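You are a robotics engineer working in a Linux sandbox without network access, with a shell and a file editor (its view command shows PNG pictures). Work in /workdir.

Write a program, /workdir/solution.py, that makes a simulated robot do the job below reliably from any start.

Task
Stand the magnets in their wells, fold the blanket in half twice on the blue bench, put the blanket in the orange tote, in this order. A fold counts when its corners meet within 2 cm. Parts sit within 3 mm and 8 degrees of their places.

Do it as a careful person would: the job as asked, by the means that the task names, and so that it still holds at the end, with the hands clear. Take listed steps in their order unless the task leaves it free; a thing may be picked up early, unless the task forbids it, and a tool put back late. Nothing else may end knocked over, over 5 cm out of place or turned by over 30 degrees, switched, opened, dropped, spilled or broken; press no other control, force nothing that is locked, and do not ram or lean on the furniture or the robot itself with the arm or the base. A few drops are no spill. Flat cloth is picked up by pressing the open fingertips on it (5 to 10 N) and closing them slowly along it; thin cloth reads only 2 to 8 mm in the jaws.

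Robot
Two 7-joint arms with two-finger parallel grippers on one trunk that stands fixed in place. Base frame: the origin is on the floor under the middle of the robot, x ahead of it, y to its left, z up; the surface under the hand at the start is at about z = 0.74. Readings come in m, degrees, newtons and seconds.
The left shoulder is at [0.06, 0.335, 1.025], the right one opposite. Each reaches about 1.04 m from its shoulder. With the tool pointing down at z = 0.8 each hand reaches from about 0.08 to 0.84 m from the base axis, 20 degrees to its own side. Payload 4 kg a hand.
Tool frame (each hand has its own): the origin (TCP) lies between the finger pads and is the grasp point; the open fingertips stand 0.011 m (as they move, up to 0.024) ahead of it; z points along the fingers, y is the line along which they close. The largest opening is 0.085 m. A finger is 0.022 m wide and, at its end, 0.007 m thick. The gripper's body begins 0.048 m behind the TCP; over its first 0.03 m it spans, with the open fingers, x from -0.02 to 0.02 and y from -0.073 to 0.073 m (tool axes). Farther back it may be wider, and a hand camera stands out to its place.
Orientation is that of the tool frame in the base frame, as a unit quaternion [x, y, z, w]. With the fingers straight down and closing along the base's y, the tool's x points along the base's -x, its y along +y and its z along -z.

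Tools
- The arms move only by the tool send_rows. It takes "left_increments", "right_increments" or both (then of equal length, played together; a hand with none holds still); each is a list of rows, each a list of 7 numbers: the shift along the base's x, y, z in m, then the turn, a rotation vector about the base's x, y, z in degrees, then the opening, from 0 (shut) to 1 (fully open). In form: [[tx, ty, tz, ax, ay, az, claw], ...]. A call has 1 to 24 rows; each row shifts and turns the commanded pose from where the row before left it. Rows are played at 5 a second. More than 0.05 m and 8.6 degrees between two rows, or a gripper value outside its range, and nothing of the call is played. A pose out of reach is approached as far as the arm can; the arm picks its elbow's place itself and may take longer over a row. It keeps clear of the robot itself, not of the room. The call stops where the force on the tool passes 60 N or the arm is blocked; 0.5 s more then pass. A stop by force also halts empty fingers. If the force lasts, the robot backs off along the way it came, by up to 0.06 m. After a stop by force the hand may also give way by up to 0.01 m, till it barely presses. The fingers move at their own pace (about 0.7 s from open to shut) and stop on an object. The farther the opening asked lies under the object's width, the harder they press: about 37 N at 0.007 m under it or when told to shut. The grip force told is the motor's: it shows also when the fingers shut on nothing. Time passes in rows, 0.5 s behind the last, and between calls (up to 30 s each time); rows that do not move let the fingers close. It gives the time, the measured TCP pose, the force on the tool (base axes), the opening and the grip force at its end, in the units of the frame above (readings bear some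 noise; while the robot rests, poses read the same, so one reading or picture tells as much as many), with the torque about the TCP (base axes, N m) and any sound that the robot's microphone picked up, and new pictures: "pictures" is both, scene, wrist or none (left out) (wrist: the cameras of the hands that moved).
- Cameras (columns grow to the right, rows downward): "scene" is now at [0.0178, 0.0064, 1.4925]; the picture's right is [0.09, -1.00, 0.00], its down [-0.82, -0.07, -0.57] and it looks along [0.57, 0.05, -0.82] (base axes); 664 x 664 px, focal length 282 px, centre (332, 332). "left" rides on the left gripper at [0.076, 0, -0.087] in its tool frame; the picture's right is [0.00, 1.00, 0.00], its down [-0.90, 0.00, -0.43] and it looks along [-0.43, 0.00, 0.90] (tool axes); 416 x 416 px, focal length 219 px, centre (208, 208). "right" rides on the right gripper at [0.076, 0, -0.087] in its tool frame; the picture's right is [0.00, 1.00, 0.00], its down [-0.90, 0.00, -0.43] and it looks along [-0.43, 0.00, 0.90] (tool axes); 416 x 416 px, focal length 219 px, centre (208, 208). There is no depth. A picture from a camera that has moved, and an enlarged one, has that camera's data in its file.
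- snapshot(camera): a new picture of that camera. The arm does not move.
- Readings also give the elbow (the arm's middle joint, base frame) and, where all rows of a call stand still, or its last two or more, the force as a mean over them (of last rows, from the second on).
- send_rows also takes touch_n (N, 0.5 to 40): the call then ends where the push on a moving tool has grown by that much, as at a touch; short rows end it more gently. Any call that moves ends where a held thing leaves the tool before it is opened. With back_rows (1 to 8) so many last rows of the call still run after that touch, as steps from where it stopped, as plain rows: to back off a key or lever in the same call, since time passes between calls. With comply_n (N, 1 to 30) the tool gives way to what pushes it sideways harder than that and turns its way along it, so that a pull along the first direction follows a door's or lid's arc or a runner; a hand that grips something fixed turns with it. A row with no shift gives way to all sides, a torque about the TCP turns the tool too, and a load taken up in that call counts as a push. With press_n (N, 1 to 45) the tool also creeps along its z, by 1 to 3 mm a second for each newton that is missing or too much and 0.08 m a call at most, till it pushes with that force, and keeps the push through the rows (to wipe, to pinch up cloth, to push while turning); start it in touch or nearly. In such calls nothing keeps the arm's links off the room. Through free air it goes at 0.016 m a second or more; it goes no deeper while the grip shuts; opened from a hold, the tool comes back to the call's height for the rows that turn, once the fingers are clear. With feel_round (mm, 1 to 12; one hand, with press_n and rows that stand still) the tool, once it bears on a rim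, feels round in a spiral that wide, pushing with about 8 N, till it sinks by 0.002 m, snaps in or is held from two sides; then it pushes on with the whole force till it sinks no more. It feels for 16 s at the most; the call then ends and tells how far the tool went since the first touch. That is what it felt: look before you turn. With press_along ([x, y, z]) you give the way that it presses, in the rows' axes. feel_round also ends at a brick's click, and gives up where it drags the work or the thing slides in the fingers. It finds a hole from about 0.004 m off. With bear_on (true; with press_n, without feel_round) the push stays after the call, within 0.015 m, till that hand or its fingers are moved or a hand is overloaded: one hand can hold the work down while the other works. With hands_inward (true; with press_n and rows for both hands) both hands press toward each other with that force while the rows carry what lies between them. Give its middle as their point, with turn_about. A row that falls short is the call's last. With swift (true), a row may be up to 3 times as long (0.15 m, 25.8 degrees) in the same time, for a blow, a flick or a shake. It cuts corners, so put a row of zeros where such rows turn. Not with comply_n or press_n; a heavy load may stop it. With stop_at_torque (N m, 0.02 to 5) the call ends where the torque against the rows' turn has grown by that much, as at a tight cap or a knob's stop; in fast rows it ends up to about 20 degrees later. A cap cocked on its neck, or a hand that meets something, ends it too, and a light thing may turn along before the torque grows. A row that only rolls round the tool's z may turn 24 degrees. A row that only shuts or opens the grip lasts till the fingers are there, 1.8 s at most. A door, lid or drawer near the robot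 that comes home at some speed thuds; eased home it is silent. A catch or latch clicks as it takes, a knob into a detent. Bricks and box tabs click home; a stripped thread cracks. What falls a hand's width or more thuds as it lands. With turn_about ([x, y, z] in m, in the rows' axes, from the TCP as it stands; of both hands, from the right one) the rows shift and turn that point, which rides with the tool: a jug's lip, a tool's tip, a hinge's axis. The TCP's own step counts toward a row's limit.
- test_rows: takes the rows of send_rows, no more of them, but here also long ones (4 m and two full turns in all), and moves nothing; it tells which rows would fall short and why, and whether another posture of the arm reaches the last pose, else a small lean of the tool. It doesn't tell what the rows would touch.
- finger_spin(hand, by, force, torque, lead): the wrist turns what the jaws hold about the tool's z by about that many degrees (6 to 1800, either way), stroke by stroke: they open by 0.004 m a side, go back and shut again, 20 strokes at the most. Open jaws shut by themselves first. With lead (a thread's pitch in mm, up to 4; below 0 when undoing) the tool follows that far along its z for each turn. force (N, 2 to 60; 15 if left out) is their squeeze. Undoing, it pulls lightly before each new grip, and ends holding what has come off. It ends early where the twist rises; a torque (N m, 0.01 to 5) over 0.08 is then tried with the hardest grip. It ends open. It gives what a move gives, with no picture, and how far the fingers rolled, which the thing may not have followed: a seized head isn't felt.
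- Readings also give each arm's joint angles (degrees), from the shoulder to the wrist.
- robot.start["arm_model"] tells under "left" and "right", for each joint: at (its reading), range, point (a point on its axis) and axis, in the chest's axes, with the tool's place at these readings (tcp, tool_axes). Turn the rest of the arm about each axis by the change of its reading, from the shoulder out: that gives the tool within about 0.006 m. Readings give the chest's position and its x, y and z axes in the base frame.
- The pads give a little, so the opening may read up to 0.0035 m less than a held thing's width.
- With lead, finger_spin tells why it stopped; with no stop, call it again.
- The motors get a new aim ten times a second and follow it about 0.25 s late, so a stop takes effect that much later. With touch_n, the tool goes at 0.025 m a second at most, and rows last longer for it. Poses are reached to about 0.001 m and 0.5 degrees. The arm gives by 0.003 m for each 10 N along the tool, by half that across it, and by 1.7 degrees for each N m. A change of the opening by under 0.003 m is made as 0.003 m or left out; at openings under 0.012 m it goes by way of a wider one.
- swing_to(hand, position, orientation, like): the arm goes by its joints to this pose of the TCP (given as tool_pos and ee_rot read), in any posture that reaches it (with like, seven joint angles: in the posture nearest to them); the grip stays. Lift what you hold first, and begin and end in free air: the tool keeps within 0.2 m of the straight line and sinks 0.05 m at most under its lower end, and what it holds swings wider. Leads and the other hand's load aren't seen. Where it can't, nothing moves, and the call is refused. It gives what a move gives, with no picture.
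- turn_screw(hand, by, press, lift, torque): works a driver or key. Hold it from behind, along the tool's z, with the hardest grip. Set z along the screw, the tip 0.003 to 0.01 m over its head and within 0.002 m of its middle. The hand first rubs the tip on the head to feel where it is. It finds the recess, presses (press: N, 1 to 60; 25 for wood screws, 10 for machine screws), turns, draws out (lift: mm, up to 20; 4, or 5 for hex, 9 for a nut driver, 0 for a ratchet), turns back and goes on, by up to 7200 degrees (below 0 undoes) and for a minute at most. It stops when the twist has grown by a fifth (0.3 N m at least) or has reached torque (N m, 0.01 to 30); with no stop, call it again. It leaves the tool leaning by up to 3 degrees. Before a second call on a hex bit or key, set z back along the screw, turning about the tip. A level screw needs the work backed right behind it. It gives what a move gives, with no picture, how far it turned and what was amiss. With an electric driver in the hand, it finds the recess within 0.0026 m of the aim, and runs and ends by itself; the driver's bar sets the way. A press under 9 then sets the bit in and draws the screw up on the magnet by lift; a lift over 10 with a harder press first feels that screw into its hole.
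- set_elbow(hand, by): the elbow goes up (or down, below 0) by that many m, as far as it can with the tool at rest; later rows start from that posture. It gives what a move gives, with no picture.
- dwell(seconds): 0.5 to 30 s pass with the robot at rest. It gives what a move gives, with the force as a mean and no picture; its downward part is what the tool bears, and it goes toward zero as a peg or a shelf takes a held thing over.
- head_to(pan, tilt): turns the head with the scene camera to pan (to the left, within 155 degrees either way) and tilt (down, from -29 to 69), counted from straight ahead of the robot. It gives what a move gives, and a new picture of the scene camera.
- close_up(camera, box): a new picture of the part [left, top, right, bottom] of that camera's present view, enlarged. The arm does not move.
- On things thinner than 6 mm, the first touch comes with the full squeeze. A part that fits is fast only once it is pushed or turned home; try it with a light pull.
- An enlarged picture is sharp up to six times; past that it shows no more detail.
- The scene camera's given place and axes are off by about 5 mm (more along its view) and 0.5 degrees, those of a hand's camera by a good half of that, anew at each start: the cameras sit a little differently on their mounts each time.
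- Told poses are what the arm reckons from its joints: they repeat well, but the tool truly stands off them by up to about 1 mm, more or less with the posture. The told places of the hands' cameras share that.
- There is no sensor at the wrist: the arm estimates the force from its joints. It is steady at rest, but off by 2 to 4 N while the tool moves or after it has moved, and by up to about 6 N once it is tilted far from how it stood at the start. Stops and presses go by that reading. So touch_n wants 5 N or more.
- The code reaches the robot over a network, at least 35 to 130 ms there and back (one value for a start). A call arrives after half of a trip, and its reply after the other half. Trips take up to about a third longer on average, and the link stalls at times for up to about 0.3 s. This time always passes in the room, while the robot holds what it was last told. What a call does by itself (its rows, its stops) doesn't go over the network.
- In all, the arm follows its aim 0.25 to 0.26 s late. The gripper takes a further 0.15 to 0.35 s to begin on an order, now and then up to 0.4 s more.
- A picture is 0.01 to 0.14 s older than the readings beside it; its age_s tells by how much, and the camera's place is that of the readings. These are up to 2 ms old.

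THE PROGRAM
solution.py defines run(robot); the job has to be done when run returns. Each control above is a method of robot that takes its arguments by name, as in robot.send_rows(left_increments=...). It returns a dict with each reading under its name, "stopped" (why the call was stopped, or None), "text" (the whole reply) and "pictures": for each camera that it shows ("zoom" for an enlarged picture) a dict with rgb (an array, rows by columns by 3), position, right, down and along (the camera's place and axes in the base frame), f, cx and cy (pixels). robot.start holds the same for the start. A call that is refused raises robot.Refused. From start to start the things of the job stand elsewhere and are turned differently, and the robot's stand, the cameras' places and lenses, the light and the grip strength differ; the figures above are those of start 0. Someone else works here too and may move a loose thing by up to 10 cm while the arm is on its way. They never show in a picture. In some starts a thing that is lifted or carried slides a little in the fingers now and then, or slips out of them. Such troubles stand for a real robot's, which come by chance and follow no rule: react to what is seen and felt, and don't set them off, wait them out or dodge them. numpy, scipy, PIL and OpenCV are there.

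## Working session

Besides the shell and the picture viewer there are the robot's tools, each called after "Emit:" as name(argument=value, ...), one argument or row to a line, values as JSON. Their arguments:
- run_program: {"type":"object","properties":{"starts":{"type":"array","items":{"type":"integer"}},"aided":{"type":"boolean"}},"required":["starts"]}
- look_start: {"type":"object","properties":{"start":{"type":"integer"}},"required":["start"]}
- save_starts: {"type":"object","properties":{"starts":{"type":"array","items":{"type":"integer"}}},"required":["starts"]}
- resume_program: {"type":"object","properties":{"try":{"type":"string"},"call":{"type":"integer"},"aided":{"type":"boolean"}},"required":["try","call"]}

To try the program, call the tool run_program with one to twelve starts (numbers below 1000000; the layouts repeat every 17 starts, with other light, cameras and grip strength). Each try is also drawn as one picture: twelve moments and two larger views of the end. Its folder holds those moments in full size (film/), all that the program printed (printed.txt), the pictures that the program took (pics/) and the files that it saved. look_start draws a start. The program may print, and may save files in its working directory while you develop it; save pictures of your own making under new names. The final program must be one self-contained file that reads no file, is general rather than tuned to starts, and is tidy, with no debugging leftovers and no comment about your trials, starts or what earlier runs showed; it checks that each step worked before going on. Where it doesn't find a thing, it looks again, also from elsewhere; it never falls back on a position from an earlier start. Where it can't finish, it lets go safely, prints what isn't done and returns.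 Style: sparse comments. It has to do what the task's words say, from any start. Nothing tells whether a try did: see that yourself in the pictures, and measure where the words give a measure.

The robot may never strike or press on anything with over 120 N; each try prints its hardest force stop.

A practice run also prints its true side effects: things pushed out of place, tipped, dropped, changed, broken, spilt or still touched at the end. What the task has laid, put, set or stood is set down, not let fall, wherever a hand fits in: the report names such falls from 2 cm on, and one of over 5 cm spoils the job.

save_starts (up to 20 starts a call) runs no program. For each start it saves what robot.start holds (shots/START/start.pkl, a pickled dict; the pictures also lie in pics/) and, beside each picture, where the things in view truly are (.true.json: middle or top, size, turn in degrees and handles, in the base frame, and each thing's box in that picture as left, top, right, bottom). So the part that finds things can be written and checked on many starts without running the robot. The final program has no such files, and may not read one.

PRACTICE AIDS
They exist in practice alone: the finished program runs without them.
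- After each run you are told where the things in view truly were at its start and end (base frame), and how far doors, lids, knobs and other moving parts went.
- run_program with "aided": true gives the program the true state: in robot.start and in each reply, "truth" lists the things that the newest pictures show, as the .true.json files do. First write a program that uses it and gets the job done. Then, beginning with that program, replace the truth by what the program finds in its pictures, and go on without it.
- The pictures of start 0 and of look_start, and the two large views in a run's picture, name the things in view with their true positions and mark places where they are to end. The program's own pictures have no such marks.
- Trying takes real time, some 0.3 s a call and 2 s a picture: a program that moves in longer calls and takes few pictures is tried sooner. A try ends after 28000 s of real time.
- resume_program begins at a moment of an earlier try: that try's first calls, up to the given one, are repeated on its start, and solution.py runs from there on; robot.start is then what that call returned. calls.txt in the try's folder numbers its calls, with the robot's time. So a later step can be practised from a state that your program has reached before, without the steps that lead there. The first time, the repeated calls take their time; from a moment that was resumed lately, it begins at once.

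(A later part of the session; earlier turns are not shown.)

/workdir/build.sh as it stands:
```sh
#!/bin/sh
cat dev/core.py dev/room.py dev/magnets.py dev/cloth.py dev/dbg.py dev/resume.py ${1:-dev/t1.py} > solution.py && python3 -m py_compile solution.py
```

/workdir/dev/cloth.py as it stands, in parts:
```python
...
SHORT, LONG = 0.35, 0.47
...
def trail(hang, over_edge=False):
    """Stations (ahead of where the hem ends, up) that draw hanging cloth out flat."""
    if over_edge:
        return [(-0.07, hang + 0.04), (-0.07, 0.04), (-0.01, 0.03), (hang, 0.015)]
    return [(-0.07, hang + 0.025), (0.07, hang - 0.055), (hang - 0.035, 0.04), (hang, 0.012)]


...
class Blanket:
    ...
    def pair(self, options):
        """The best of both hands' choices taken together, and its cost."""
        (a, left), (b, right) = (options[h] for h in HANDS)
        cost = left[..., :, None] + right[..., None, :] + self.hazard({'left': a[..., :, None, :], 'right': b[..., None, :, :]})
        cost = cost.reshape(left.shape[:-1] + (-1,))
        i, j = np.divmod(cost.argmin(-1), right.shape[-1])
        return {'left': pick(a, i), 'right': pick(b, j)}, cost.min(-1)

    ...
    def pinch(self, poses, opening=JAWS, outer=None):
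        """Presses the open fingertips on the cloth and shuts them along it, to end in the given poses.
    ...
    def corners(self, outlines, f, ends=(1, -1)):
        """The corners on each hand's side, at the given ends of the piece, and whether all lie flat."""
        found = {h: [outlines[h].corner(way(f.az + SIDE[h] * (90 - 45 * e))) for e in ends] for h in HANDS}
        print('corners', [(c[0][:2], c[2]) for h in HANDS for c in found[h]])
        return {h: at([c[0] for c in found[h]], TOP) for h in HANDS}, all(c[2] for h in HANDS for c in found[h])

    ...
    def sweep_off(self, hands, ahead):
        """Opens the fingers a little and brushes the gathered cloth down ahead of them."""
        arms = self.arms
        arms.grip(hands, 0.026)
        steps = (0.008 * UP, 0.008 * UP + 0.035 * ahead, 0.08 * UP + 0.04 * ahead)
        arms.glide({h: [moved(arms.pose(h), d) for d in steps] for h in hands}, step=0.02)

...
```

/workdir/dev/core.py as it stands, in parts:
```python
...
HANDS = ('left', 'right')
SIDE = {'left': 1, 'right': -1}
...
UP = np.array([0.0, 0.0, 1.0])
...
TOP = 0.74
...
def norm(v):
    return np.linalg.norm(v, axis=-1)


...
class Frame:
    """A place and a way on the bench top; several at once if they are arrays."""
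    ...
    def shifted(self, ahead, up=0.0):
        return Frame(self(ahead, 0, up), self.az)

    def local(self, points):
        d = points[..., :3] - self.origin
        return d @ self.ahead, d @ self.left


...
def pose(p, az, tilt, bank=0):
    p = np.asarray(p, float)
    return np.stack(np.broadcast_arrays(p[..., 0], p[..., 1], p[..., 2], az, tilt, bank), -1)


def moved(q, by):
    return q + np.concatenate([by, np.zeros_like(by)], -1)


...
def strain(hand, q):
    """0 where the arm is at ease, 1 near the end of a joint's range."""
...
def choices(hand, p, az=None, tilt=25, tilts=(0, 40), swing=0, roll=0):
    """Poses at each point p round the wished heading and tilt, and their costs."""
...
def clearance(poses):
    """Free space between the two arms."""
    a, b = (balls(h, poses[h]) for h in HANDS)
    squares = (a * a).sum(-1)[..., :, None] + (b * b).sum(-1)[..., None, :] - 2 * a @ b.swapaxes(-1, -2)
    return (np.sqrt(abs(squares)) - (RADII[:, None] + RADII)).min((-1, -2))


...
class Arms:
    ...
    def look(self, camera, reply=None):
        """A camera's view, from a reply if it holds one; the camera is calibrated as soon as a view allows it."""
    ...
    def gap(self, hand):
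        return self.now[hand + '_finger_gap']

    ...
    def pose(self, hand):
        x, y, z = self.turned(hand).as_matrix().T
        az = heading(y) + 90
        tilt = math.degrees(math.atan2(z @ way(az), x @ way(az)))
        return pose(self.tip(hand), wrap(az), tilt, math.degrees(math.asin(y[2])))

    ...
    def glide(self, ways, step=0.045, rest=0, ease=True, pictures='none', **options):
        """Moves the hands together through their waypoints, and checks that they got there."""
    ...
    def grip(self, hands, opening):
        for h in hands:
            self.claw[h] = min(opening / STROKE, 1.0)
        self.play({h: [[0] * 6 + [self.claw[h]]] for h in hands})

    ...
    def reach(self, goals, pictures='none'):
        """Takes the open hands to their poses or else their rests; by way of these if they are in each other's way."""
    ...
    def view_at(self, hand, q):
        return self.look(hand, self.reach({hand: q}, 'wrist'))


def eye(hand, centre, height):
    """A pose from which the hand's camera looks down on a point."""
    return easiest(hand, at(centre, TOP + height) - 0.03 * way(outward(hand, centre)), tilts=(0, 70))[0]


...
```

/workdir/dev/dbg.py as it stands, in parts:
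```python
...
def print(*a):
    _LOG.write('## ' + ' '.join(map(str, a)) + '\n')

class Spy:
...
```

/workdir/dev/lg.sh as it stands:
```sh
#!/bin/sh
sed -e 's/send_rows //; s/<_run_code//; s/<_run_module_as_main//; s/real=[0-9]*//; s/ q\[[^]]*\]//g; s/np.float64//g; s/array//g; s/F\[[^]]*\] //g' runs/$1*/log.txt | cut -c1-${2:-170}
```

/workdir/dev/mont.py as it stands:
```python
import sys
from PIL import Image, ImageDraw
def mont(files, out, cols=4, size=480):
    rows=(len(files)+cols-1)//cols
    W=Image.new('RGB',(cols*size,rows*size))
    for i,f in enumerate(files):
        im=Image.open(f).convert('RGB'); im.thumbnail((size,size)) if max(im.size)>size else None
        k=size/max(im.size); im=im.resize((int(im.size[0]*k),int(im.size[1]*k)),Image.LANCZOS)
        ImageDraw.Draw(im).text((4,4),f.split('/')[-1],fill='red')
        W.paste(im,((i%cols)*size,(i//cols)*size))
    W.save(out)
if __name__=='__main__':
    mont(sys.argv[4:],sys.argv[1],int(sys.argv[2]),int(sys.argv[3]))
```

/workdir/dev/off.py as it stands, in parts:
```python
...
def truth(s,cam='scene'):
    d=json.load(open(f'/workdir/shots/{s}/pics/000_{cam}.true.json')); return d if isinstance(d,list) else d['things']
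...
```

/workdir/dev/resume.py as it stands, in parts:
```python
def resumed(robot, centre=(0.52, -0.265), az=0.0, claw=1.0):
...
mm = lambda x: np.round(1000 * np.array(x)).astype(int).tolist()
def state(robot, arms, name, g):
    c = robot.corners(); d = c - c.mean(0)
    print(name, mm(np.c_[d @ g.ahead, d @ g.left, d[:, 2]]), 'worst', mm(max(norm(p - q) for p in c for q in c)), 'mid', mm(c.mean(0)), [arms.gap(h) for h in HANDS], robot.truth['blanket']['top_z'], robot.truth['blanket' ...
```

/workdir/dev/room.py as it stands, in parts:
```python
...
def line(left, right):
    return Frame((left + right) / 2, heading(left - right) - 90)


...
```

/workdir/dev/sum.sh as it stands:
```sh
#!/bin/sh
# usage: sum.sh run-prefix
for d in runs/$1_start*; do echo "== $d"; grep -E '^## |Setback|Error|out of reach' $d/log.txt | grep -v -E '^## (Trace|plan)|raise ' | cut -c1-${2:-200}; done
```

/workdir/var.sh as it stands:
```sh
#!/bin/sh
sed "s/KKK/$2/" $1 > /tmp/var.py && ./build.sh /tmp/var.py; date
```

View /workdir/v/a.png

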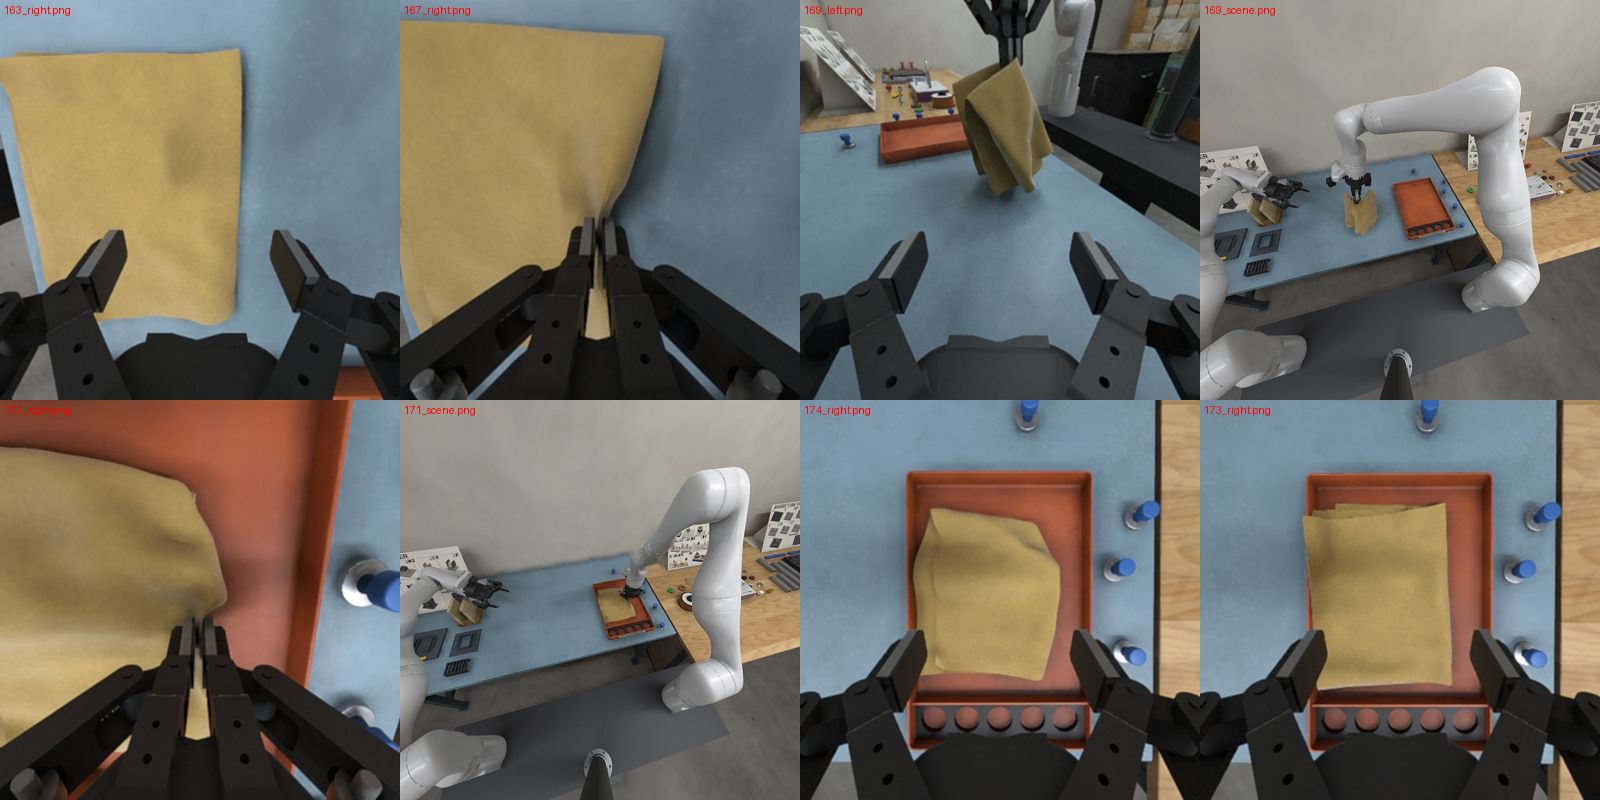

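```bash
cd /workdir && for r in 023 024; do echo == $r; sh dev/lg.sh ${r}_start1 150 | grep -E '^ +c |^\[' | awk '/^\[/{name=$1" "$2} /^ +c /{print name, $0}' | sed 's/  */ /g' | tail -22; done
```

```text
== 023
[14] lay<spread c [[0.351, -0.055, 0.752], [0.362, 0.219, 0.757], [0.771, 0.281, 0.741], [0.794, -0.063, 0.741]] open 0.86 top 0.773
[15] grip<slide_off<spread c [[0.348, -0.075, 0.743], [0.362, 0.232, 0.756], [0.771, 0.281, 0.741], [0.794, -0.063, 0.741]] open 0.88 top 0.773
[16] slide_off<spread c [[0.35, -0.086, 0.741], [0.355, 0.249, 0.742], [0.771, 0.281, 0.741], [0.794, -0.063, 0.741]] open 0.9 top 0.772
[20] pinch<fold<fold_twice c [[0.392, -0.098, 0.741], [0.389, 0.25, 0.743], [0.736, 0.283, 0.741], [0.759, -0.068, 0.741]] open 0.76 top 0.776
[21] pinch<fold<fold_twice c [[0.396, -0.101, 0.741], [0.387, 0.246, 0.743], [0.738, 0.279, 0.741], [0.755, -0.072, 0.741]] open 0.76 top 0.797
[22] lay<fold<fold_twice c [[0.667, -0.103, 0.806], [0.803, 0.206, 0.792], [0.818, 0.212, 0.774], [0.764, -0.133, 0.792]] open 0.12 top 0.997
[23] lay<fold<fold_twice c [[0.53, -0.073, 0.741], [0.695, 0.213, 0.741], [0.729, 0.225, 0.741], [0.633, -0.108, 0.741]] open 0.43 top 0.783
[24] grip<draw_off<fold c [[0.53, -0.074, 0.741], [0.695, 0.212, 0.741], [0.73, 0.223, 0.741], [0.633, -0.109, 0.741]] open 0.45 top 0.779
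[25] draw_off<fold<fold_twice c [[0.53, -0.074, 0.741], [0.695, 0.212, 0.741], [0.73, 0.222, 0.741], [0.633, -0.109, 0.741]] open 0.49 top 0.761
[32] pinch<fold<fold_twice c [[0.53, -0.074, 0.741], [0.694, 0.211, 0.741], [0.729, 0.223, 0.741], [0.633, -0.109, 0.741]] open 0.49 top 0.761
[33] pinch<fold<fold_twice c [[0.546, -0.063, 0.741], [0.695, 0.172, 0.741], [0.731, 0.183, 0.741], [0.649, -0.082, 0.741]] open 0.41 top 0.782
[34] pinch<fold<fold_twice c [[0.551, -0.06, 0.741], [0.692, 0.176, 0.741], [0.726, 0.189, 0.741], [0.654, -0.072, 0.741]] open 0.4 top 0.799
[35] lay<fold<fold_twice c [[0.638, 0.042, 0.76], [0.701, 0.077, 0.771], [0.725, 0.101, 0.77], [0.721, 0.065, 0.776]] open 0.09 top 0.937
[36] lay<fold<fold_twice c [[0.616, 0.097, 0.743], [0.675, 0.137, 0.741], [0.705, 0.16, 0.741], [0.699, 0.152, 0.743]] open 0.25 top 0.782
[37] grip<draw_off<fold c [[0.617, 0.097, 0.743], [0.675, 0.136, 0.741], [0.705, 0.159, 0.741], [0.7, 0.151, 0.743]] open 0.26 top 0.775
[38] draw_off<fold<fold_twice c [[0.616, 0.097, 0.743], [0.675, 0.136, 0.741], [0.705, 0.159, 0.741], [0.7, 0.15, 0.743]] open 0.27 top 0.773
[42] pinch<put_away c [[0.612, 0.098, 0.743], [0.671, 0.135, 0.741], [0.701, 0.158, 0.741], [0.696, 0.149, 0.743]] open 0.26 top 0.781
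[43] pinch<put_away c [[0.612, 0.098, 0.743], [0.671, 0.136, 0.741], [0.701, 0.159, 0.741], [0.696, 0.151, 0.743]] open 0.26 top 0.795
[44] put_away c [[0.586, -0.08, 0.837], [0.722, -0.095, 0.753], [0.724, -0.088, 0.741], [0.623, -0.084, 0.812]] open 0.1 top 1.053
[45] put_away c [[0.723, -0.216, 0.833], [0.706, -0.279, 0.741], [0.741, -0.232, 0.741], [0.741, -0.233, 0.809]] open 0.09 top 1.05
[46] put_away c [[0.631, -0.154, 0.745], [0.709, -0.298, 0.792], [0.744, -0.249, 0.767], [0.662, -0.174, 0.745]] open 0.27 top 0.795
[47] grip<draw_off<put_away c [[0.631, -0.154, 0.745], [0.709, -0.298, 0.792], [0.744, -0.249, 0.768], [0.662, -0.173, 0.745]] open 0.28 top 0.795
== 024
[4] carry<lay_hem<spread c [[0.495, -0.061, 0.741], [0.472, 0.295, 0.741], [0.934, 0.259, 0.756], [0.876, -0.026, 0.786]] open 0.89 top 0.802
[5] grip<lay_hem<spread c [[0.495, -0.061, 0.741], [0.472, 0.295, 0.741], [0.948, 0.293, 0.741], [0.949, -0.043, 0.756]] open 0.97 top 0.758
[11] pinch<pinch_hem<spread c [[0.495, -0.021, 0.742], [0.485, 0.255, 0.741], [0.94, 0.303, 0.741], [0.949, -0.042, 0.755]] open 0.94 top 0.758
[12] pinch<pinch_hem<spread c [[0.492, -0.022, 0.76], [0.483, 0.254, 0.76], [0.939, 0.304, 0.741], [0.949, -0.041, 0.755]] open 0.94 top 0.776
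[13] lay<spread c [[0.897, -0.045, 1.203], [0.882, 0.23, 1.212], [0.866, 0.219, 0.77], [0.949, -0.105, 0.818]] open 0.14 top 1.239
[14] lay<spread c [[0.396, -0.075, 0.779], [0.388, 0.2, 0.777], [0.842, 0.22, 0.741], [0.815, -0.129, 0.741]] open 0.9 top 0.795
[15] lay<spread c [[0.362, -0.077, 0.751], [0.354, 0.196, 0.752], [0.809, 0.245, 0.741], [0.818, -0.107, 0.741]] open 0.94 top 0.767
[16] smooth_off<spread c [[0.335, -0.12, 0.741], [0.33, 0.227, 0.741], [0.795, 0.247, 0.741], [0.808, -0.102, 0.741]] open 0.99 top 0.753
[17] smooth_off<spread c [[0.335, -0.123, 0.741], [0.327, 0.223, 0.741], [0.792, 0.247, 0.741], [0.807, -0.102, 0.741]] open 0.99 top 0.753
[21] pinch<fold<fold_twice c [[0.375, -0.124, 0.741], [0.368, 0.225, 0.741], [0.761, 0.248, 0.741], [0.772, -0.105, 0.741]] open 0.84 top 0.776
[22] pinch<fold<fold_twice c [[0.373, -0.122, 0.741], [0.364, 0.222, 0.741], [0.762, 0.245, 0.741], [0.769, -0.106, 0.741]] open 0.84 top 0.795
[23] lay<fold<fold_twice c [[0.739, -0.114, 0.767], [0.838, 0.215, 0.783], [0.865, 0.201, 0.76], [0.772, -0.128, 0.774]] open 0.11 top 0.999
[24] lay<fold<fold_twice c [[0.655, -0.102, 0.741], [0.721, 0.232, 0.75], [0.771, 0.222, 0.744], [0.67, -0.114, 0.741]] open 0.48 top 0.784
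[25] grip<draw_off<fold c [[0.655, -0.102, 0.741], [0.722, 0.231, 0.75], [0.772, 0.221, 0.744], [0.67, -0.114, 0.741]] open 0.5 top 0.783
[26] draw_off<fold<fold_twice c [[0.655, -0.102, 0.741], [0.723, 0.231, 0.749], [0.772, 0.221, 0.744], [0.67, -0.114, 0.741]] open 0.52 top 0.757
[33] pinch<fold<fold_twice c [[0.655, -0.102, 0.741], [0.723, 0.231, 0.75], [0.772, 0.221, 0.744], [0.67, -0.114, 0.741]] open 0.52 top 0.761
[34] pinch<fold<fold_twice c [[0.672, -0.063, 0.741], [0.722, 0.19, 0.75], [0.771, 0.179, 0.742], [0.694, -0.069, 0.741]] open 0.4 top 0.78
[35] pinch<fold<fold_twice c [[0.675, -0.068, 0.741], [0.719, 0.187, 0.75], [0.768, 0.176, 0.746], [0.698, -0.072, 0.741]] open 0.41 top 0.797
[36] lay<fold<fold_twice c [[0.762, -0.038, 0.77], [0.737, -0.024, 0.765], [0.782, -0.016, 0.77], [0.779, -0.039, 0.775]] open 0.08 top 0.938
[37] lay<fold<fold_twice c [[0.749, 0.053, 0.741], [0.714, 0.063, 0.741], [0.768, 0.082, 0.741], [0.765, 0.062, 0.741]] open 0.25 top 0.782
[38] grip<draw_off<fold c [[0.75, 0.052, 0.741], [0.715, 0.062, 0.741], [0.769, 0.082, 0.741], [0.766, 0.061, 0.741]] open 0.26 top 0.776
[39] draw_off<fold<fold_twice c [[0.75, 0.051, 0.741], [0.715, 0.062, 0.741], [0.769, 0.081, 0.741], [0.766, 0.059, 0.741]] open 0.27 top 0.773
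```

```bash
cd /workdir && cat > dev/t15.py <<'EOF'

def run(robot):
    robot = Spy(robot)
    try:
        arms, bench = resumed(robot)
        arms.look('scene')
        b = Blanket.__new__(Blanket); b.arms, b.bench = arms, bench
        O = dict(bite=0.04, inset=0.03, opening=0.058, tilts=(10, 30), banks=(35, 0), turn=-90, high=0.015)
        O.update(KKK); print(O)
        start = Frame(np.array([0.51 - O['bite'], 0.042, TOP]), 0.0)
        w = LONG / 4 - O['inset']
        turn = O['turn']
        grips = {h: pose(start(0, SIDE[h] * w), -turn, t) for h, t in zip(HANDS, O['tilts'])}
        print('clear', clearance(grips))
        arms.reach({h: moved(q, 0.06 * UP) for h, q in grips.items()})
        state(robot, arms, 'START', start)
        b.pinch(grips, O['opening'], outer={h: start.ahead for h in HANDS})
        state(robot, arms, 'PINCH', start)
        arms.look('right')
        hang = 0.18 - O['bite']
        arms.glide({h: [moved(q, (hang + 0.05) * UP)] for h, q in grips.items()}, step=0.03, rest=3)
        state(robot, arms, 'HANG', start)
        f = Frame(np.array([0.5375, -0.265, TOP + 0.006]), turn); sign = -turn // 90
        def poses(g): return {h: pose(g(0, SIDE[h] * w), 0, t, k) for h, t, k in zip(HANDS, O['tilts'], O['banks'])}
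        st = [f.shifted(sign * (a - 0.09), up) for a, up in [(-0.08, hang + 0.03), (-0.07, hang - 0.0), (0.0, 0.085), (hang - 0.03, 0.04), (hang, O['high'])]]
        print('strain', [[round(float(strain(h, poses(g)[h])), 2) for g in st] for h in HANDS], [round(float(clearance(poses(g))), 3) for g in st])
        mid = Frame((start.origin + st[0].origin) / 2, turn / 2); mid.origin[2] = TOP + hang + 0.05
        arms.glide({h: [pose(mid(0, SIDE[h] * w), -turn / 2, t, k / 2), poses(st[0])[h]] for h, t, k in zip(HANDS, O['tilts'], O['banks'])}, step=0.035, rest=2, pictures='scene')
        state(robot, arms, 'HANG', f)
        arms.glide({h: [poses(g)[h] for g in st[1:]] for h in HANDS}, step=0.025, pictures='wrist')
        state(robot, arms, 'LAID', f)
        b.sweep_off(HANDS, sign * f.ahead)
        state(robot, arms, 'FREE', f)
        arms.view_at('right', eye('right', f.origin - [0.04, 0, 0], 0.16))
    except Exception:
        print(_tb.format_exc())
        arms.look('scene')
EOF
./var.sh dev/t15.py "dict()"
```

```text
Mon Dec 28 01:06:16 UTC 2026
```

Emit:
resume_program(
  try="033_start1",
  call=122,
  aided=true,
)

```text
start 1: the program ran to its end; ended at 388 s after 10 calls; force stops 0; side effects: spark blanket is still touched; picture: runs/043_start1/film.png
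truly, at the start (base frame, m): magnet middle [0.575, -0.422, 0.757], turned 58.0 degrees; magnet middle [0.352, -0.42, 0.757], turned 84.0 degrees; magnet middle [0.464, -0.437, 0.757], turned -59.0 degrees; magnet middle [0.646, -0.451, 0.757], turned -143.0 degrees; magnet middle [0.78, -0.303, 0.757], turned -150.0 degrees; blanket middle [0.621, 0.149, 0.76], its own corners [[0.463, 0.176, 0.741], [0.582, 0.106, 0.741], [0.682, 0.225, 0.746], [0.626, 0.102, 0.741]], 23% lying open; blue bench top [0.625, 0.234, 0.74], turned 90.0 degrees; orange tote top [0.548, -0.265, 0.744], turned -90.0 degrees; spool washer middle [0.56, -0.585, 0.745], turned -90.0 degrees; small wire spool middle [0.45, -0.628, 0.769], turned -90.0 degrees; tote middle [0.52, -0.265, 0.756], turned -90.0 degrees; brake disc middle [0.56, -0.66, 0.745], turned -90.0 degrees; brake spring middle [0.61, -0.725, 0.75], turned -90.0 degrees; wing nut middle [0.61, -0.795, 0.75], turned -90.0 degrees
truly, at the end (base frame, m): magnet middle [0.575, -0.422, 0.757], turned 58.0 degrees; magnet middle [0.352, -0.42, 0.757], turned 84.0 degrees; magnet middle [0.464, -0.437, 0.757], turned -59.0 degrees; magnet middle [0.646, -0.451, 0.757], turned -143.0 degrees; magnet middle [0.78, -0.303, 0.757], turned -150.0 degrees; blanket middle [0.565, -0.223, 0.757], its own corners [[0.446, -0.153, 0.776], [0.454, -0.167, 0.747], [0.533, -0.106, 0.743], [0.531, -0.119, 0.741]], 24% lying open; blue bench top [0.625, 0.234, 0.74], turned 90.0 degrees; orange tote top [0.548, -0.265, 0.744], turned -90.0 degrees; tote middle [0.52, -0.265, 0.756], turned -90.0 degrees; spool washer middle [0.56, -0.585, 0.745], turned -90.0 degrees; small wire spool middle [0.45, -0.628, 0.769], turned -90.0 degrees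; brake disc middle [0.56, -0.66, 0.745], turned -90.0 degrees; brake spring middle [0.61, -0.725, 0.75], turned -90.0 degrees
```

```bash
cd /workdir; sh dev/sum.sh 043 260; python3 dev/mont.py v/a.png 3 480 $(ls runs/043_start1/pics/*.png | tail -6)
```

```text
== runs/043_start1
## {'bite': 0.04, 'inset': 0.03, 'opening': 0.058, 'tilts': (10, 30), 'banks': (35, 0), 'turn': -90, 'high': 0.015}
## clear 0.02346196478435393
## START [[-2, -2, -2], [13, 0, 2], [-11, 1, 1], [-2, 0, 0]] worst 24 mid [334, -70, 743] [0.0847, 0.0853] 0.762 0.27
## PINCH [[-2, -3, -2], [14, 1, 1], [-11, 1, 1], [-2, 0, 0]] worst 24 mid [328, -67, 743] [0.0041, 0.0031] 0.784 0.24
## HANG [[13, 3, -20], [-11, -1, 29], [-4, -1, -4], [2, -2, -3]] worst 54 mid [454, -54, 766] [0.0041, 0.0031] 0.95 0.07
## strain [[0.0, 0.0, 0.0, 0.17, 0.39], [0.0, 0.0, 0.59, 1.95, 2.23]] [0.053, 0.053, 0.053, 0.053, 0.053]
## HANG [[25, -22, -10], [20, -15, 27], [-21, 16, -8], [-22, 21, -10]] worst 67 mid [466, -67, 751] [0.0037, 0.0024] 0.931 0.1
     > right hand out of reach, approached as far as the arm can: row 13 (row 13: joint 4 at its end (1 is at the shoulder); short by 0.011 m and 0.0 degrees)
<run_path>.Setback: a hand did not get to its place
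```

View /workdir/v/a.png

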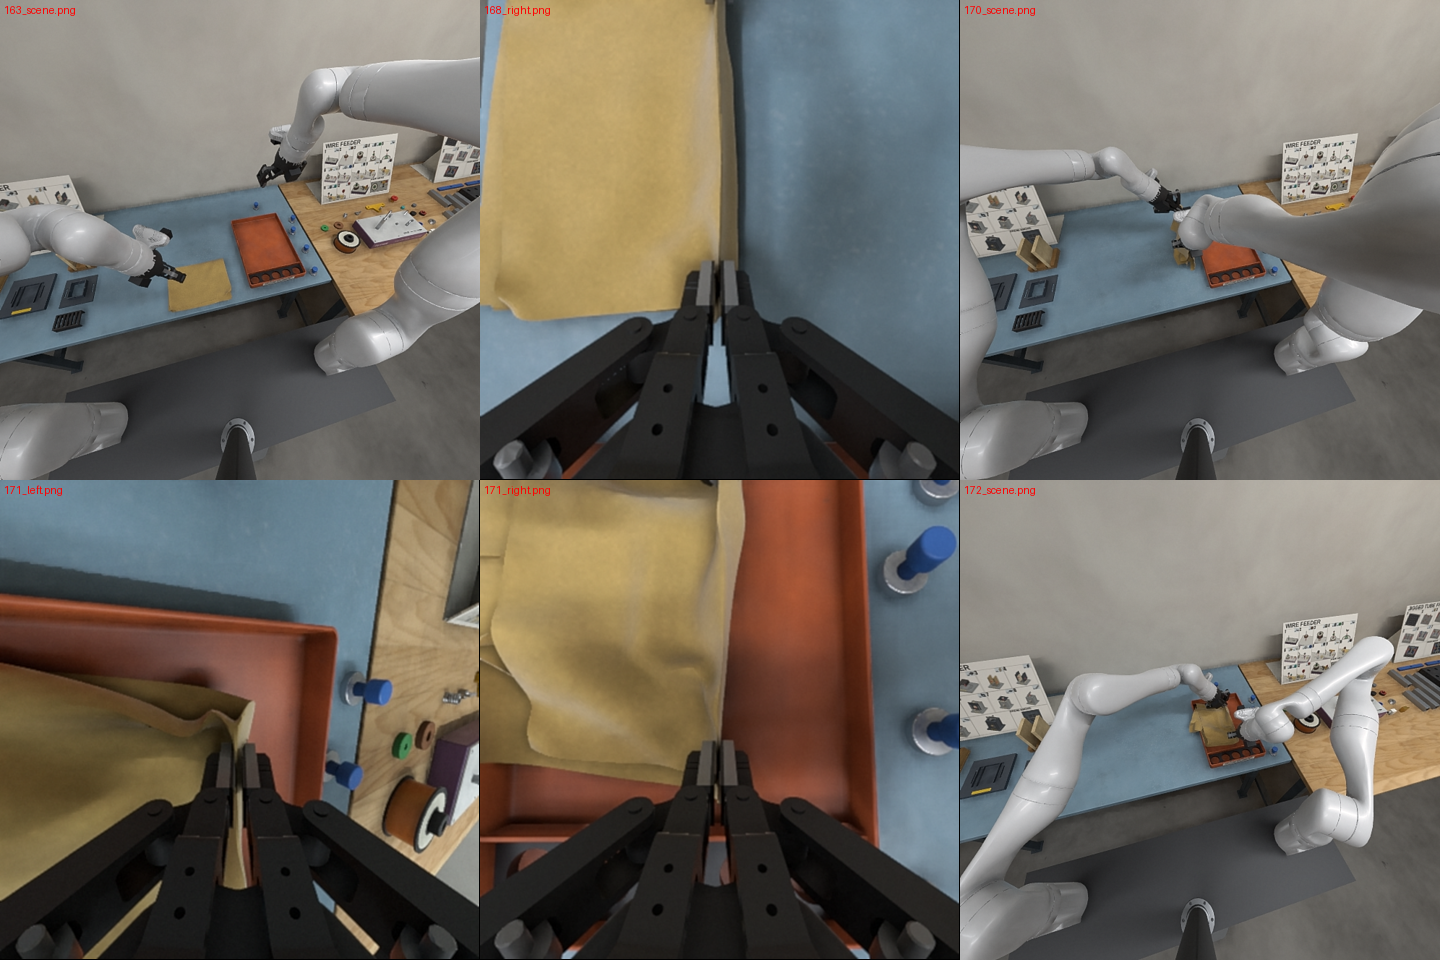

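```bash
cd /workdir && cat > dev/t16.py <<'EOF'

def run(robot):
    robot = Spy(robot)
    try:
        arms, bench = resumed(robot)
        arms.look('scene')
        b = Blanket.__new__(Blanket); b.arms, b.bench = arms, bench
        O = dict(opening=0.05, inset=0.028, tilts=(25, 0), aim=0.0, high=0.015)
        O.update(KKK); print(O)
        start = line(np.array([0.347, 0.082, TOP]), np.array([0.583, 0.089, TOP])).shifted(O['aim'])
        w = 0.118 - O['inset']
        grips = {h: pose(start(0, SIDE[h] * w), start.az - 90, t) for h, t in zip(HANDS, O['tilts'])}
        print('clear', clearance(grips))
        arms.reach({h: moved(q, 0.06 * UP) for h, q in grips.items()})
        def st(name, g):
            c = robot.corners(); u, v = g.local(c)
            print(name, mm(np.c_[u, v, c[:, 2] - TOP]), 'worst', mm(max(norm(p - q) for p in c for q in c)), [arms.gap(h) for h in HANDS], robot.truth['blanket']['top_z'])
        st('START', start)
        b.pinch(grips, O['opening'])
        st('PINCH', start)
        hang = 0.175 - 0.025
        arms.glide({h: [moved(q, (hang + 0.04) * UP)] for h, q in grips.items()}, step=0.03, rest=3)
        st('HANG', start)
        f = Frame(np.array([0.5475, 0.03, TOP]), 90.0); sign = -1
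        def poses(g): return {h: pose(g(0, SIDE[h] * w), 0, t) for h, t in zip(HANDS, O['tilts'])}
        sts = [f.shifted(sign * (a - 0.0875), up) for a, up in trail(hang)]
        print('strain', [[round(float(strain(h, poses(g)[h])), 2) for g in sts] for h in HANDS])
        arms.glide({h: [poses(sts[0])[h]] for h in HANDS}, step=0.035, rest=3, pictures='scene')
        st('HANG', sts[0])
        arms.glide({h: [poses(g)[h] for g in sts[1:]] for h in HANDS}, step=0.028, pictures='wrist')
        st('LAID', sts[-1])
        arms.grip(HANDS, 0.026)
        st('OPEN', sts[-1])
        arms.glide({h: [moved(arms.pose(h), 0.05 * UP)] for h in HANDS}, step=0.015, rest=5, pictures='wrist')
        st('FREE', sts[-1])
        print(sts[-1].origin)
    except Exception:
        print(_tb.format_exc())
        arms.look('scene')
EOF
./var.sh dev/t16.py "dict()"
```

```text
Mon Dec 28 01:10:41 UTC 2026
```

Emit:
resume_program(
  try="027_start1",
  call=109,
  aided=true,
)

```text
start 1: the program ran to its end; ended at 356 s after 11 calls; force stops 0; side effects: spark blanket is still touched; picture: runs/044_start1/film.png
truly, at the start (base frame, m): magnet middle [0.575, -0.422, 0.757], turned 58.0 degrees; magnet middle [0.352, -0.42, 0.757], turned 84.0 degrees; magnet middle [0.464, -0.437, 0.757], turned -59.0 degrees; magnet middle [0.646, -0.451, 0.757], turned -143.0 degrees; magnet middle [0.78, -0.303, 0.757], turned -150.0 degrees; blanket middle [0.621, 0.149, 0.76], its own corners [[0.463, 0.176, 0.741], [0.582, 0.106, 0.741], [0.682, 0.225, 0.746], [0.626, 0.102, 0.741]], 23% lying open; blue bench top [0.625, 0.234, 0.74], turned 90.0 degrees; orange tote top [0.548, -0.265, 0.744], turned -90.0 degrees; spool washer middle [0.56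, -0.585, 0.745], turned -90.0 degrees; small wire spool middle [0.45, -0.628, 0.769], turned -90.0 degrees; tote middle [0.52, -0.265, 0.756], turned -90.0 degrees; brake disc middle [0.56, -0.66, 0.745], turned -90.0 degrees; brake spring middle [0.61, -0.725, 0.75], turned -90.0 degrees; wing nut middle [0.61, -0.795, 0.75], turned -90.0 degrees
truly, at the end (base frame, m): magnet middle [0.575, -0.422, 0.757], turned 58.0 degrees; magnet middle [0.646, -0.451, 0.757], turned -143.0 degrees; blanket middle [0.501, 0.137, 0.84], its own corners [[0.385, 0.123, 0.765], [0.394, 0.159, 0.765], [0.395, 0.161, 0.753], [0.395, 0.139, 0.754]], 8% lying open; blue bench top [0.625, 0.234, 0.74], turned 90.0 degrees; firebrick liner middle [0.64, 0.474, 0.803], turned -90.0 degrees; fire grate middle [0.38, 0.5, 0.752], turned 0.0 degrees; flue top middle [0.5, 0.497, 0.75], turned -90.0 degrees; liner comb middle [0.64, 0.5, 0.752], turned -90.0 degrees; firebrick liner middle [0.64, 0.526, 0.803], turned -90.0 degrees
```

```bash
cd /workdir; sh dev/sum.sh 044 260; tail -3 runs/044_start1/calls.txt; python3 dev/mont.py v/a.png 3 480 $(ls runs/044_start1/pics/*.png | tail -6)
```

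```text
== runs/044_start1
## {'opening': 0.05, 'inset': 0.028, 'tilts': (25, 0), 'aim': 0.0, 'high': 0.015}
## clear 0.030284527964730662
## START [[-177, 122, 1], [168, 117, 1], [179, 115, 1], [-175, 112, 1]] worst 356 [0.0853, 0.0847] 0.757
## PINCH [[-156, 127, 1], [147, 118, 1], [158, 116, 1], [-157, 118, 1]] worst 315 [0.0027, 0.0024] 0.781
## HANG [[-1, 121, 30], [12, 118, 33], [14, 117, 21], [5, 114, 22]] worst 18 [0.0027, 0.0024] 0.947
## strain [[0.01, 0.0, 0.0, 0.0], [125.8, 1.27, 0.25, 0.08]]
     > right hand out of reach, approached as far as the arm can: row 4 (row 4: joint 4 at its end (1 is at the shoulder); short by 0.027 m and 0.0 degrees)
<run_path>.Setback: a hand did not get to its place
118 353.1 s send_rows
119 356.0 s send_rows
120 356.1 s snapshot
```

View /workdir/v/a.png

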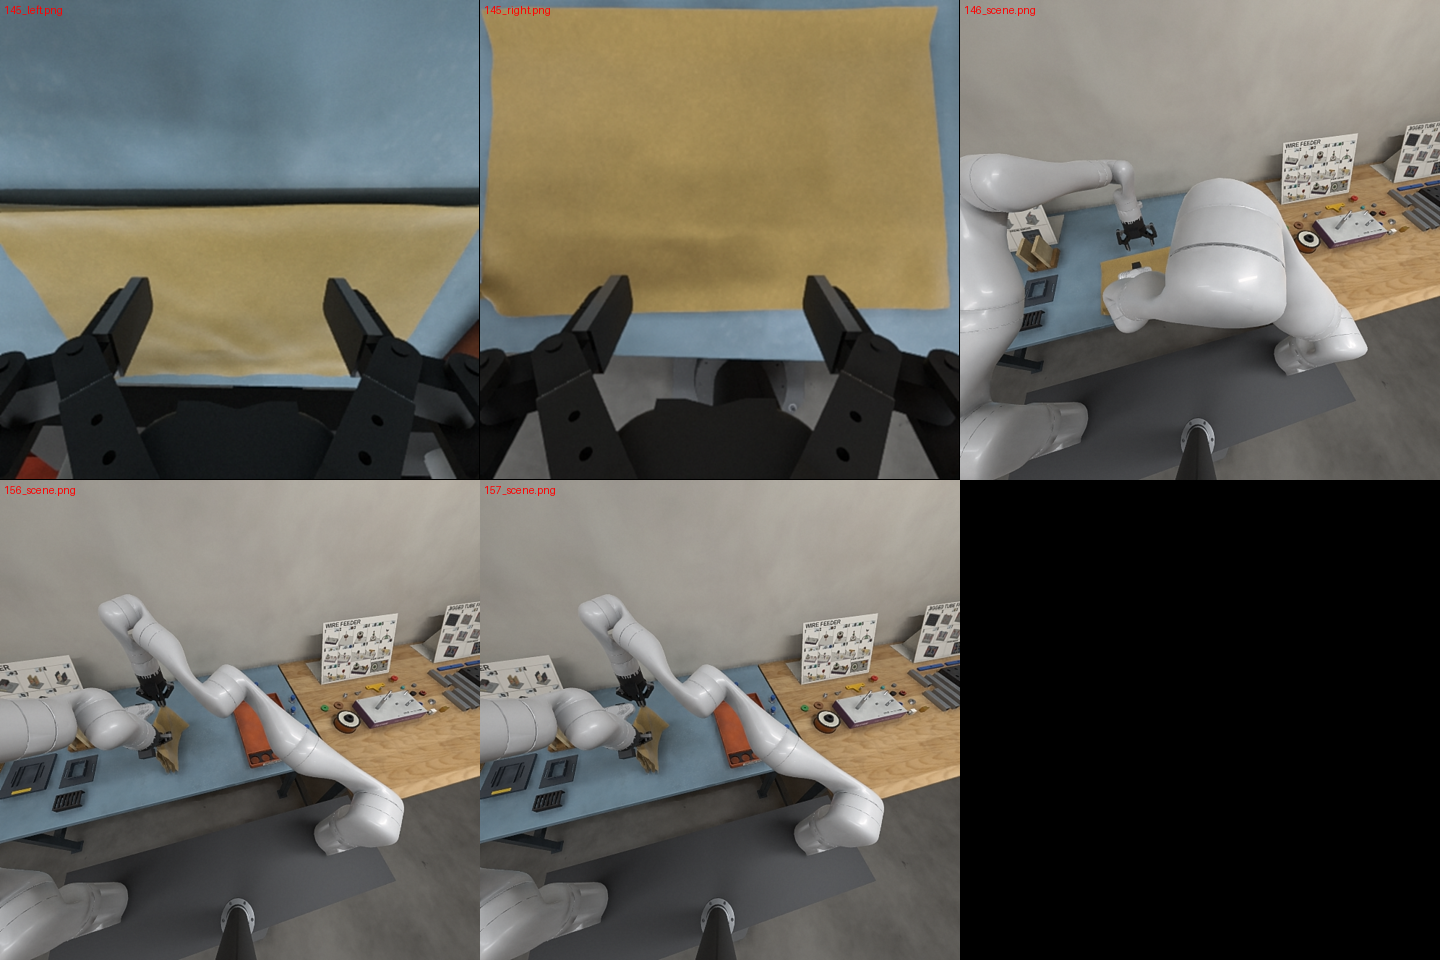

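```bash
cd /workdir && for r in 044 043 033 036 037 041 042 032 031 028; do echo == $r; grep -E '^\[' runs/${r}_start1/log.txt | grep -E 'gap 0.0[01]' | sed -E 's/send_rows //; s/real=[0-9]*//; s/ q\[[^]]*\]//g; s/<_run_code//; s/<_run_module_as_main//' | cut -c1-200 | head -5; done
```

```text
== 044
[7] pinch t=348.5   | l [0.3754 0.0826 0.7457] F[0.6, 1.2, 7.3] gap 0.0051 g6.9 | r [0.5572 0.0894 0.7421] F[-2.6, -0.9, 8.7] gap 0.0041 g3.6
[8] pinch t=350.2   | l [0.375  0.0829 0.7665] F[1.9, 1.1, -3.6] gap 0.0027 g30.9 | r [0.5553 0.0878 0.7582] F[-0.7, -0.6, -0.6] gap 0.0024 g31.2
[9] _run_code t=353.1   | l [0.3743 0.0835 0.9295] F[0.8, 0.4, -1.9] gap 0.0027 g31.0 | r [0.555  0.0883 0.9297] F[-3.1, 0.6, -1.1] gap 0.0024 g30.8
[10] _run_code t=356.0  scene | l [0.4253 0.1469 0.9216] F[0.5, -0.7, -0.3] gap 0.0027 g31.2 | r [0.5885 0.1284 0.9233] F[-0.1, -2.0, -0.4] gap 0.0024 g30.7
== 043
[4] pinch t=370.6   | l [0.4749 0.1273 0.745 ] F[4.4, 0.3, 7.7] gap 0.0048 g7.4 | r [ 0.4738 -0.0447  0.75  ] F[2.5, 1.4, 7.9] gap 0.0037 g4.9
[5] pinch t=371.7   | l [0.4725 0.129  0.7642] F[0.4, 0.6, -3.0] gap 0.0041 g4.4 | r [ 0.4713 -0.0457  0.7704] F[-0.1, 0.6, -1.0] gap 0.0031 g3.5
[7] _run_code t=374.8   | l [0.4695 0.1299 0.9298] F[0.3, -1.1, -1.2] gap 0.0041 g3.4 | r [ 0.4702 -0.0454  0.9297] F[1.6, 2.0, -0.9] gap 0.0031 g3.0
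[8] _run_code t=379.2  scene | l [ 0.6246 -0.0947  0.9159] F[-2.1, 0.8, -0.3] gap 0.0037 g3.6 | r [ 0.4508 -0.0957  0.916 ] F[-0.4, -0.9, -1.8] gap 0.0024 g30.9
[9] _run_code t=387.7  right+left | l [ 0.6247 -0.3004  0.773 ] F[0.0, 0.7, 1.5] gap 0.0037 g4.1 | r [ 0.4509 -0.291   0.7802] F[0.1, -1.7, -2.3] gap 0.0024 g30.3
== 033
[3] pinch t=336.6   | l [0.554 0.088 0.742] F[0.0, 0.3, 6.8] gap 0.0054 g4.7 | r [0.379 0.084 0.747] F[-0.6, 0.2, 7.4] gap 0.0041 g4.6
[4] pinch t=337.8   | l [0.553 0.088 0.762] F[1.4, -0.4, -2.2] gap 0.0051 g4.7 | r [0.379 0.082 0.767] F[-1.0, -1.5, -2.7] gap 0.0041 g4.4
[5] lay t=343.1   | l [0.271 0.138 0.925] F[2.2, 0.5, -0.4] gap 0.0051 g3.6 | r [ 0.27  -0.037  0.925] F[-0.4, 0.4, 0.7] gap 0.0037 g3.8
[6] lay t=346.8   | l [0.485 0.138 0.754] F[-0.3, 0.1, 1.2] gap 0.0051 g3.5 | r [ 0.485 -0.038  0.755] F[-0.4, -0.6, 1.5] gap 0.0037 g3.4
== 036
[4] _run_code t=370.5   | l [0.486 0.131 0.744] F[3.7, -0.4, 7.9] gap 0.0068 g4.5 | r [ 0.483 -0.05   0.749] F[2.7, 0.4, 6.7] gap 0.0041 g3.3
[6] _run_code t=373.5   | l [0.477 0.136 0.937] F[1.6, -0.8, -1.7] gap 0.0031 g31.6 | r [ 0.479 -0.05   0.939] F[0.9, 1.2, -0.9] gap 0.0024 g31.5
[7] _run_code t=378.3   | l [ 0.64  -0.105  0.946] F[0.1, -1.3, 0.7] gap 0.0031 g31.1 | r [ 0.457 -0.106  0.947] F[-0.5, 0.2, -1.3] gap 0.0024 g30.2
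[8] _run_code t=385.3   | l [ 0.637 -0.223  0.856] F[0.0, 0.8, 0.3] gap 0.0031 g30.5 | r [ 0.455 -0.24   0.849] F[-2.3, 0.3, -1.5] gap 0.0024 g31.3
== 037
[4] _run_code t=371.4   | l [0.48  0.132 0.745] F[3.5, 1.1, 9.8] gap 0.0092 g19.0 | r [ 0.477 -0.049  0.75 ] F[2.3, 0.6, 8.3] gap 0.0068 g0.1
[6] _run_code t=374.4   | l [0.471 0.135 0.931] F[0.2, 0.1, -2.1] gap 0.0054 g4.7 | r [ 0.472 -0.049  0.934] F[0.5, 1.8, -0.1] gap 0.0044 g2.5
[7] _run_code t=379.1   | l [ 0.639 -0.105  0.94 ] F[-0.8, 1.3, -0.2] gap 0.0054 g3.6 | r [ 0.456 -0.105  0.941] F[-0.3, -1.2, -2.1] gap 0.0041 g1.0
[8] _run_code t=386.4   | l [ 0.638 -0.223  0.852] F[1.1, 1.2, -0.7] gap 0.0054 g3.0 | r [ 0.456 -0.236  0.844] F[0.2, -1.4, -2.1] gap 0.0041 g2.1
== 041
[4] pinch t=376.4   | l [0.373  0.1347 0.7487] F[-1.2, 0.1, 8.2] gap 0.0065 g10.0 | r [ 0.3734 -0.0425  0.7462] F[0.1, -0.7, 8.1] gap 0.0061 g12.3
[5] pinch t=378.0   | l [0.372  0.1341 0.7696] F[1.3, -1.2, -1.4] gap 0.0048 g4.9 | r [ 0.3727 -0.0441  0.7667] F[-1.4, 1.8, -2.0] gap 0.0041 g31.0
[7] _run_code t=383.4  scene | l [ 0.4586 -0.4219  0.8792] F[1.4, 0.9, 0.0] gap 0.0044 g3.4 | r [ 0.6365 -0.4227  0.8785] F[-2.5, 1.8, 0.8] gap 0.0041 g30.5
[8] _run_code t=386.3  right+left | l [ 0.4583 -0.2453  0.7595] F[2.9, -0.5, 2.2] gap 0.0051 g6.7 | r [ 0.6374 -0.2433  0.7599] F[-3.1, -2.4, 4.2] gap 0.0041 g30.9
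== 042
[4] pinch t=369.6   | l [0.3661 0.1349 0.747 ] F[-2.0, -0.8, 8.0] gap 0.0119 g29.1 | r [ 0.3665 -0.0446  0.7453] F[-4.3, -0.7, 8.0] gap 0.0037 g6.7
[5] pinch t=370.7   | l [0.3663 0.1349 0.7681] F[0.6, 0.7, -2.1] gap 0.0116 g27.4 | r [ 0.3666 -0.0451  0.7665] F[-2.2, -0.2, -0.5] gap 0.0037 g5.8
[7] _run_code t=376.4  scene | l [ 0.4579 -0.4222  0.9074] F[1.6, 0.7, 0.7] gap 0.0037 g3.5 | r [ 0.6366 -0.4225  0.9076] F[-2.5, -1.3, -0.5] gap 0.0037 g5.5
[8] _run_code t=379.8  right+left | l [ 0.4587 -0.216   0.7591] F[2.0, 0.1, 2.8] gap 0.0044 g5.1 | r [ 0.6372 -0.2155  0.7589] F[-2.5, -2.6, 2.4] gap 0.0037 g6.4
== 032
[3] pinch t=335.7   | l [0.554 0.088 0.742] F[0.9, 0.5, 7.1] gap 0.0024 g31.0 | r [0.379 0.084 0.747] F[2.5, -0.7, 7.6] gap 0.0044 g5.1
[4] pinch t=336.8   | l [0.553 0.088 0.762] F[0.1, 0.4, -1.4] gap 0.0024 g31.3 | r [0.378 0.082 0.765] F[-0.7, 0.3, -3.3] gap 0.0041 g3.4
[6] _run_code t=339.6   | l [0.553 0.088 0.932] F[0.3, -0.2, -1.8] gap 0.0024 g30.8 | r [0.378 0.082 0.935] F[0.1, -0.3, -2.1] gap 0.0041 g3.4
== 031
[3] pinch t=337.4   | l [0.555 0.088 0.742] F[0.6, 1.1, 8.5] gap 0.0068 g4.2 | r [0.379 0.084 0.746] F[0.6, 0.2, 7.6] gap 0.0071 g3.6
[4] pinch t=339.1   | l [0.553 0.088 0.761] F[0.9, 0.6, -2.2] gap 0.0037 g31.3 | r [0.378 0.082 0.765] F[-1.2, -0.3, -4.0] gap 0.0037 g30.7
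[6] _run_code t=341.9   | l [0.553 0.089 0.932] F[0.8, 1.1, -1.8] gap 0.0037 g30.8 | r [0.377 0.082 0.935] F[-0.6, 0.2, -2.6] gap 0.0037 g30.0
== 028
[3] pinch t=337.4   | l [0.554 0.087 0.743] F[-0.6, -0.3, 8.6] gap 0.0136 g26.9 | r [0.379 0.084 0.747] F[1.1, -1.0, 7.8] gap 0.0048 g8.3
[4] pinch t=339.1   | l [0.553 0.088 0.762] F[0.8, -0.2, -1.6] gap 0.0112 g27.8 | r [0.378 0.082 0.765] F[-1.3, 0.2, -3.1] gap 0.0044 g7.7
[6] _run_code t=341.9   | l [0.553 0.088 0.932] F[0.0, 1.1, -2.0] gap 0.0037 g30.8 | r [0.378 0.082 0.935] F[1.1, 0.6, -3.0] gap 0.0044 g7.0
```

```bash
cd /workdir && cat > dev/t17.py <<'EOF'

def run(robot):
    robot = Spy(robot)
    try:
        arms, bench = resumed(robot, claw=0)
        arms.look('scene')
        b = Blanket.__new__(Blanket); b.arms, b.bench = arms, bench
        O = dict(tilts=(25, 0), open=0.026)
        O.update(KKK); print(O)
        def st(name, g):
            c = robot.corners(); u, v = g.local(c)
            print(name, mm(np.c_[u, v, c[:, 2] - TOP]), 'worst', mm(max(norm(p - q) for p in c for q in c)), [arms.gap(h) for h in HANDS], robot.truth['blanket']['top_z'])
        hang = 0.175 - 0.02; w = 0.09
        f = Frame(np.array([0.5325, 0.02, TOP]), 90.0); sign = -1
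        sts = [f.shifted(sign * (a - 0.0875), up) for a, up in trail(hang)]
        def poses(g):
            up = g.origin[2] - TOP
            return b.pair({h: choices(h, g(0, SIDE[h] * w), 0, t, (t - 10 * (up > 0.03), t + 20 * (up > 0.03)), roll=45 if up > 0.02 else 15) for h, t in zip(HANDS, O['tilts'])})[0]
        track = [poses(g) for g in sts]
        print('strain', [[round(float(strain(h, p[h])), 2) for p in track] for h in HANDS], [[p[h][4:].tolist() for p in track] for h in HANDS])
        arms.glide({h: [track[0][h]] for h in HANDS}, step=0.035, rest=3)
        st('HANG', sts[0])
        arms.glide({h: [p[h] for p in track[1:]] for h in HANDS}, step=0.028, pictures='wrist')
        st('LAID', sts[-1])
        arms.grip(HANDS, O['open'])
        st('OPEN', sts[-1])
        arms.glide({h: [moved(arms.pose(h), 0.05 * UP)] for h in HANDS}, step=0.015, rest=5, pictures='wrist')
        st('FREE', sts[-1])
        print(sts[-1].origin)
    except Exception:
        print(_tb.format_exc())
        arms.look('scene')
EOF
./var.sh dev/t17.py "dict()"
```

```text
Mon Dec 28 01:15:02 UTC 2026
```

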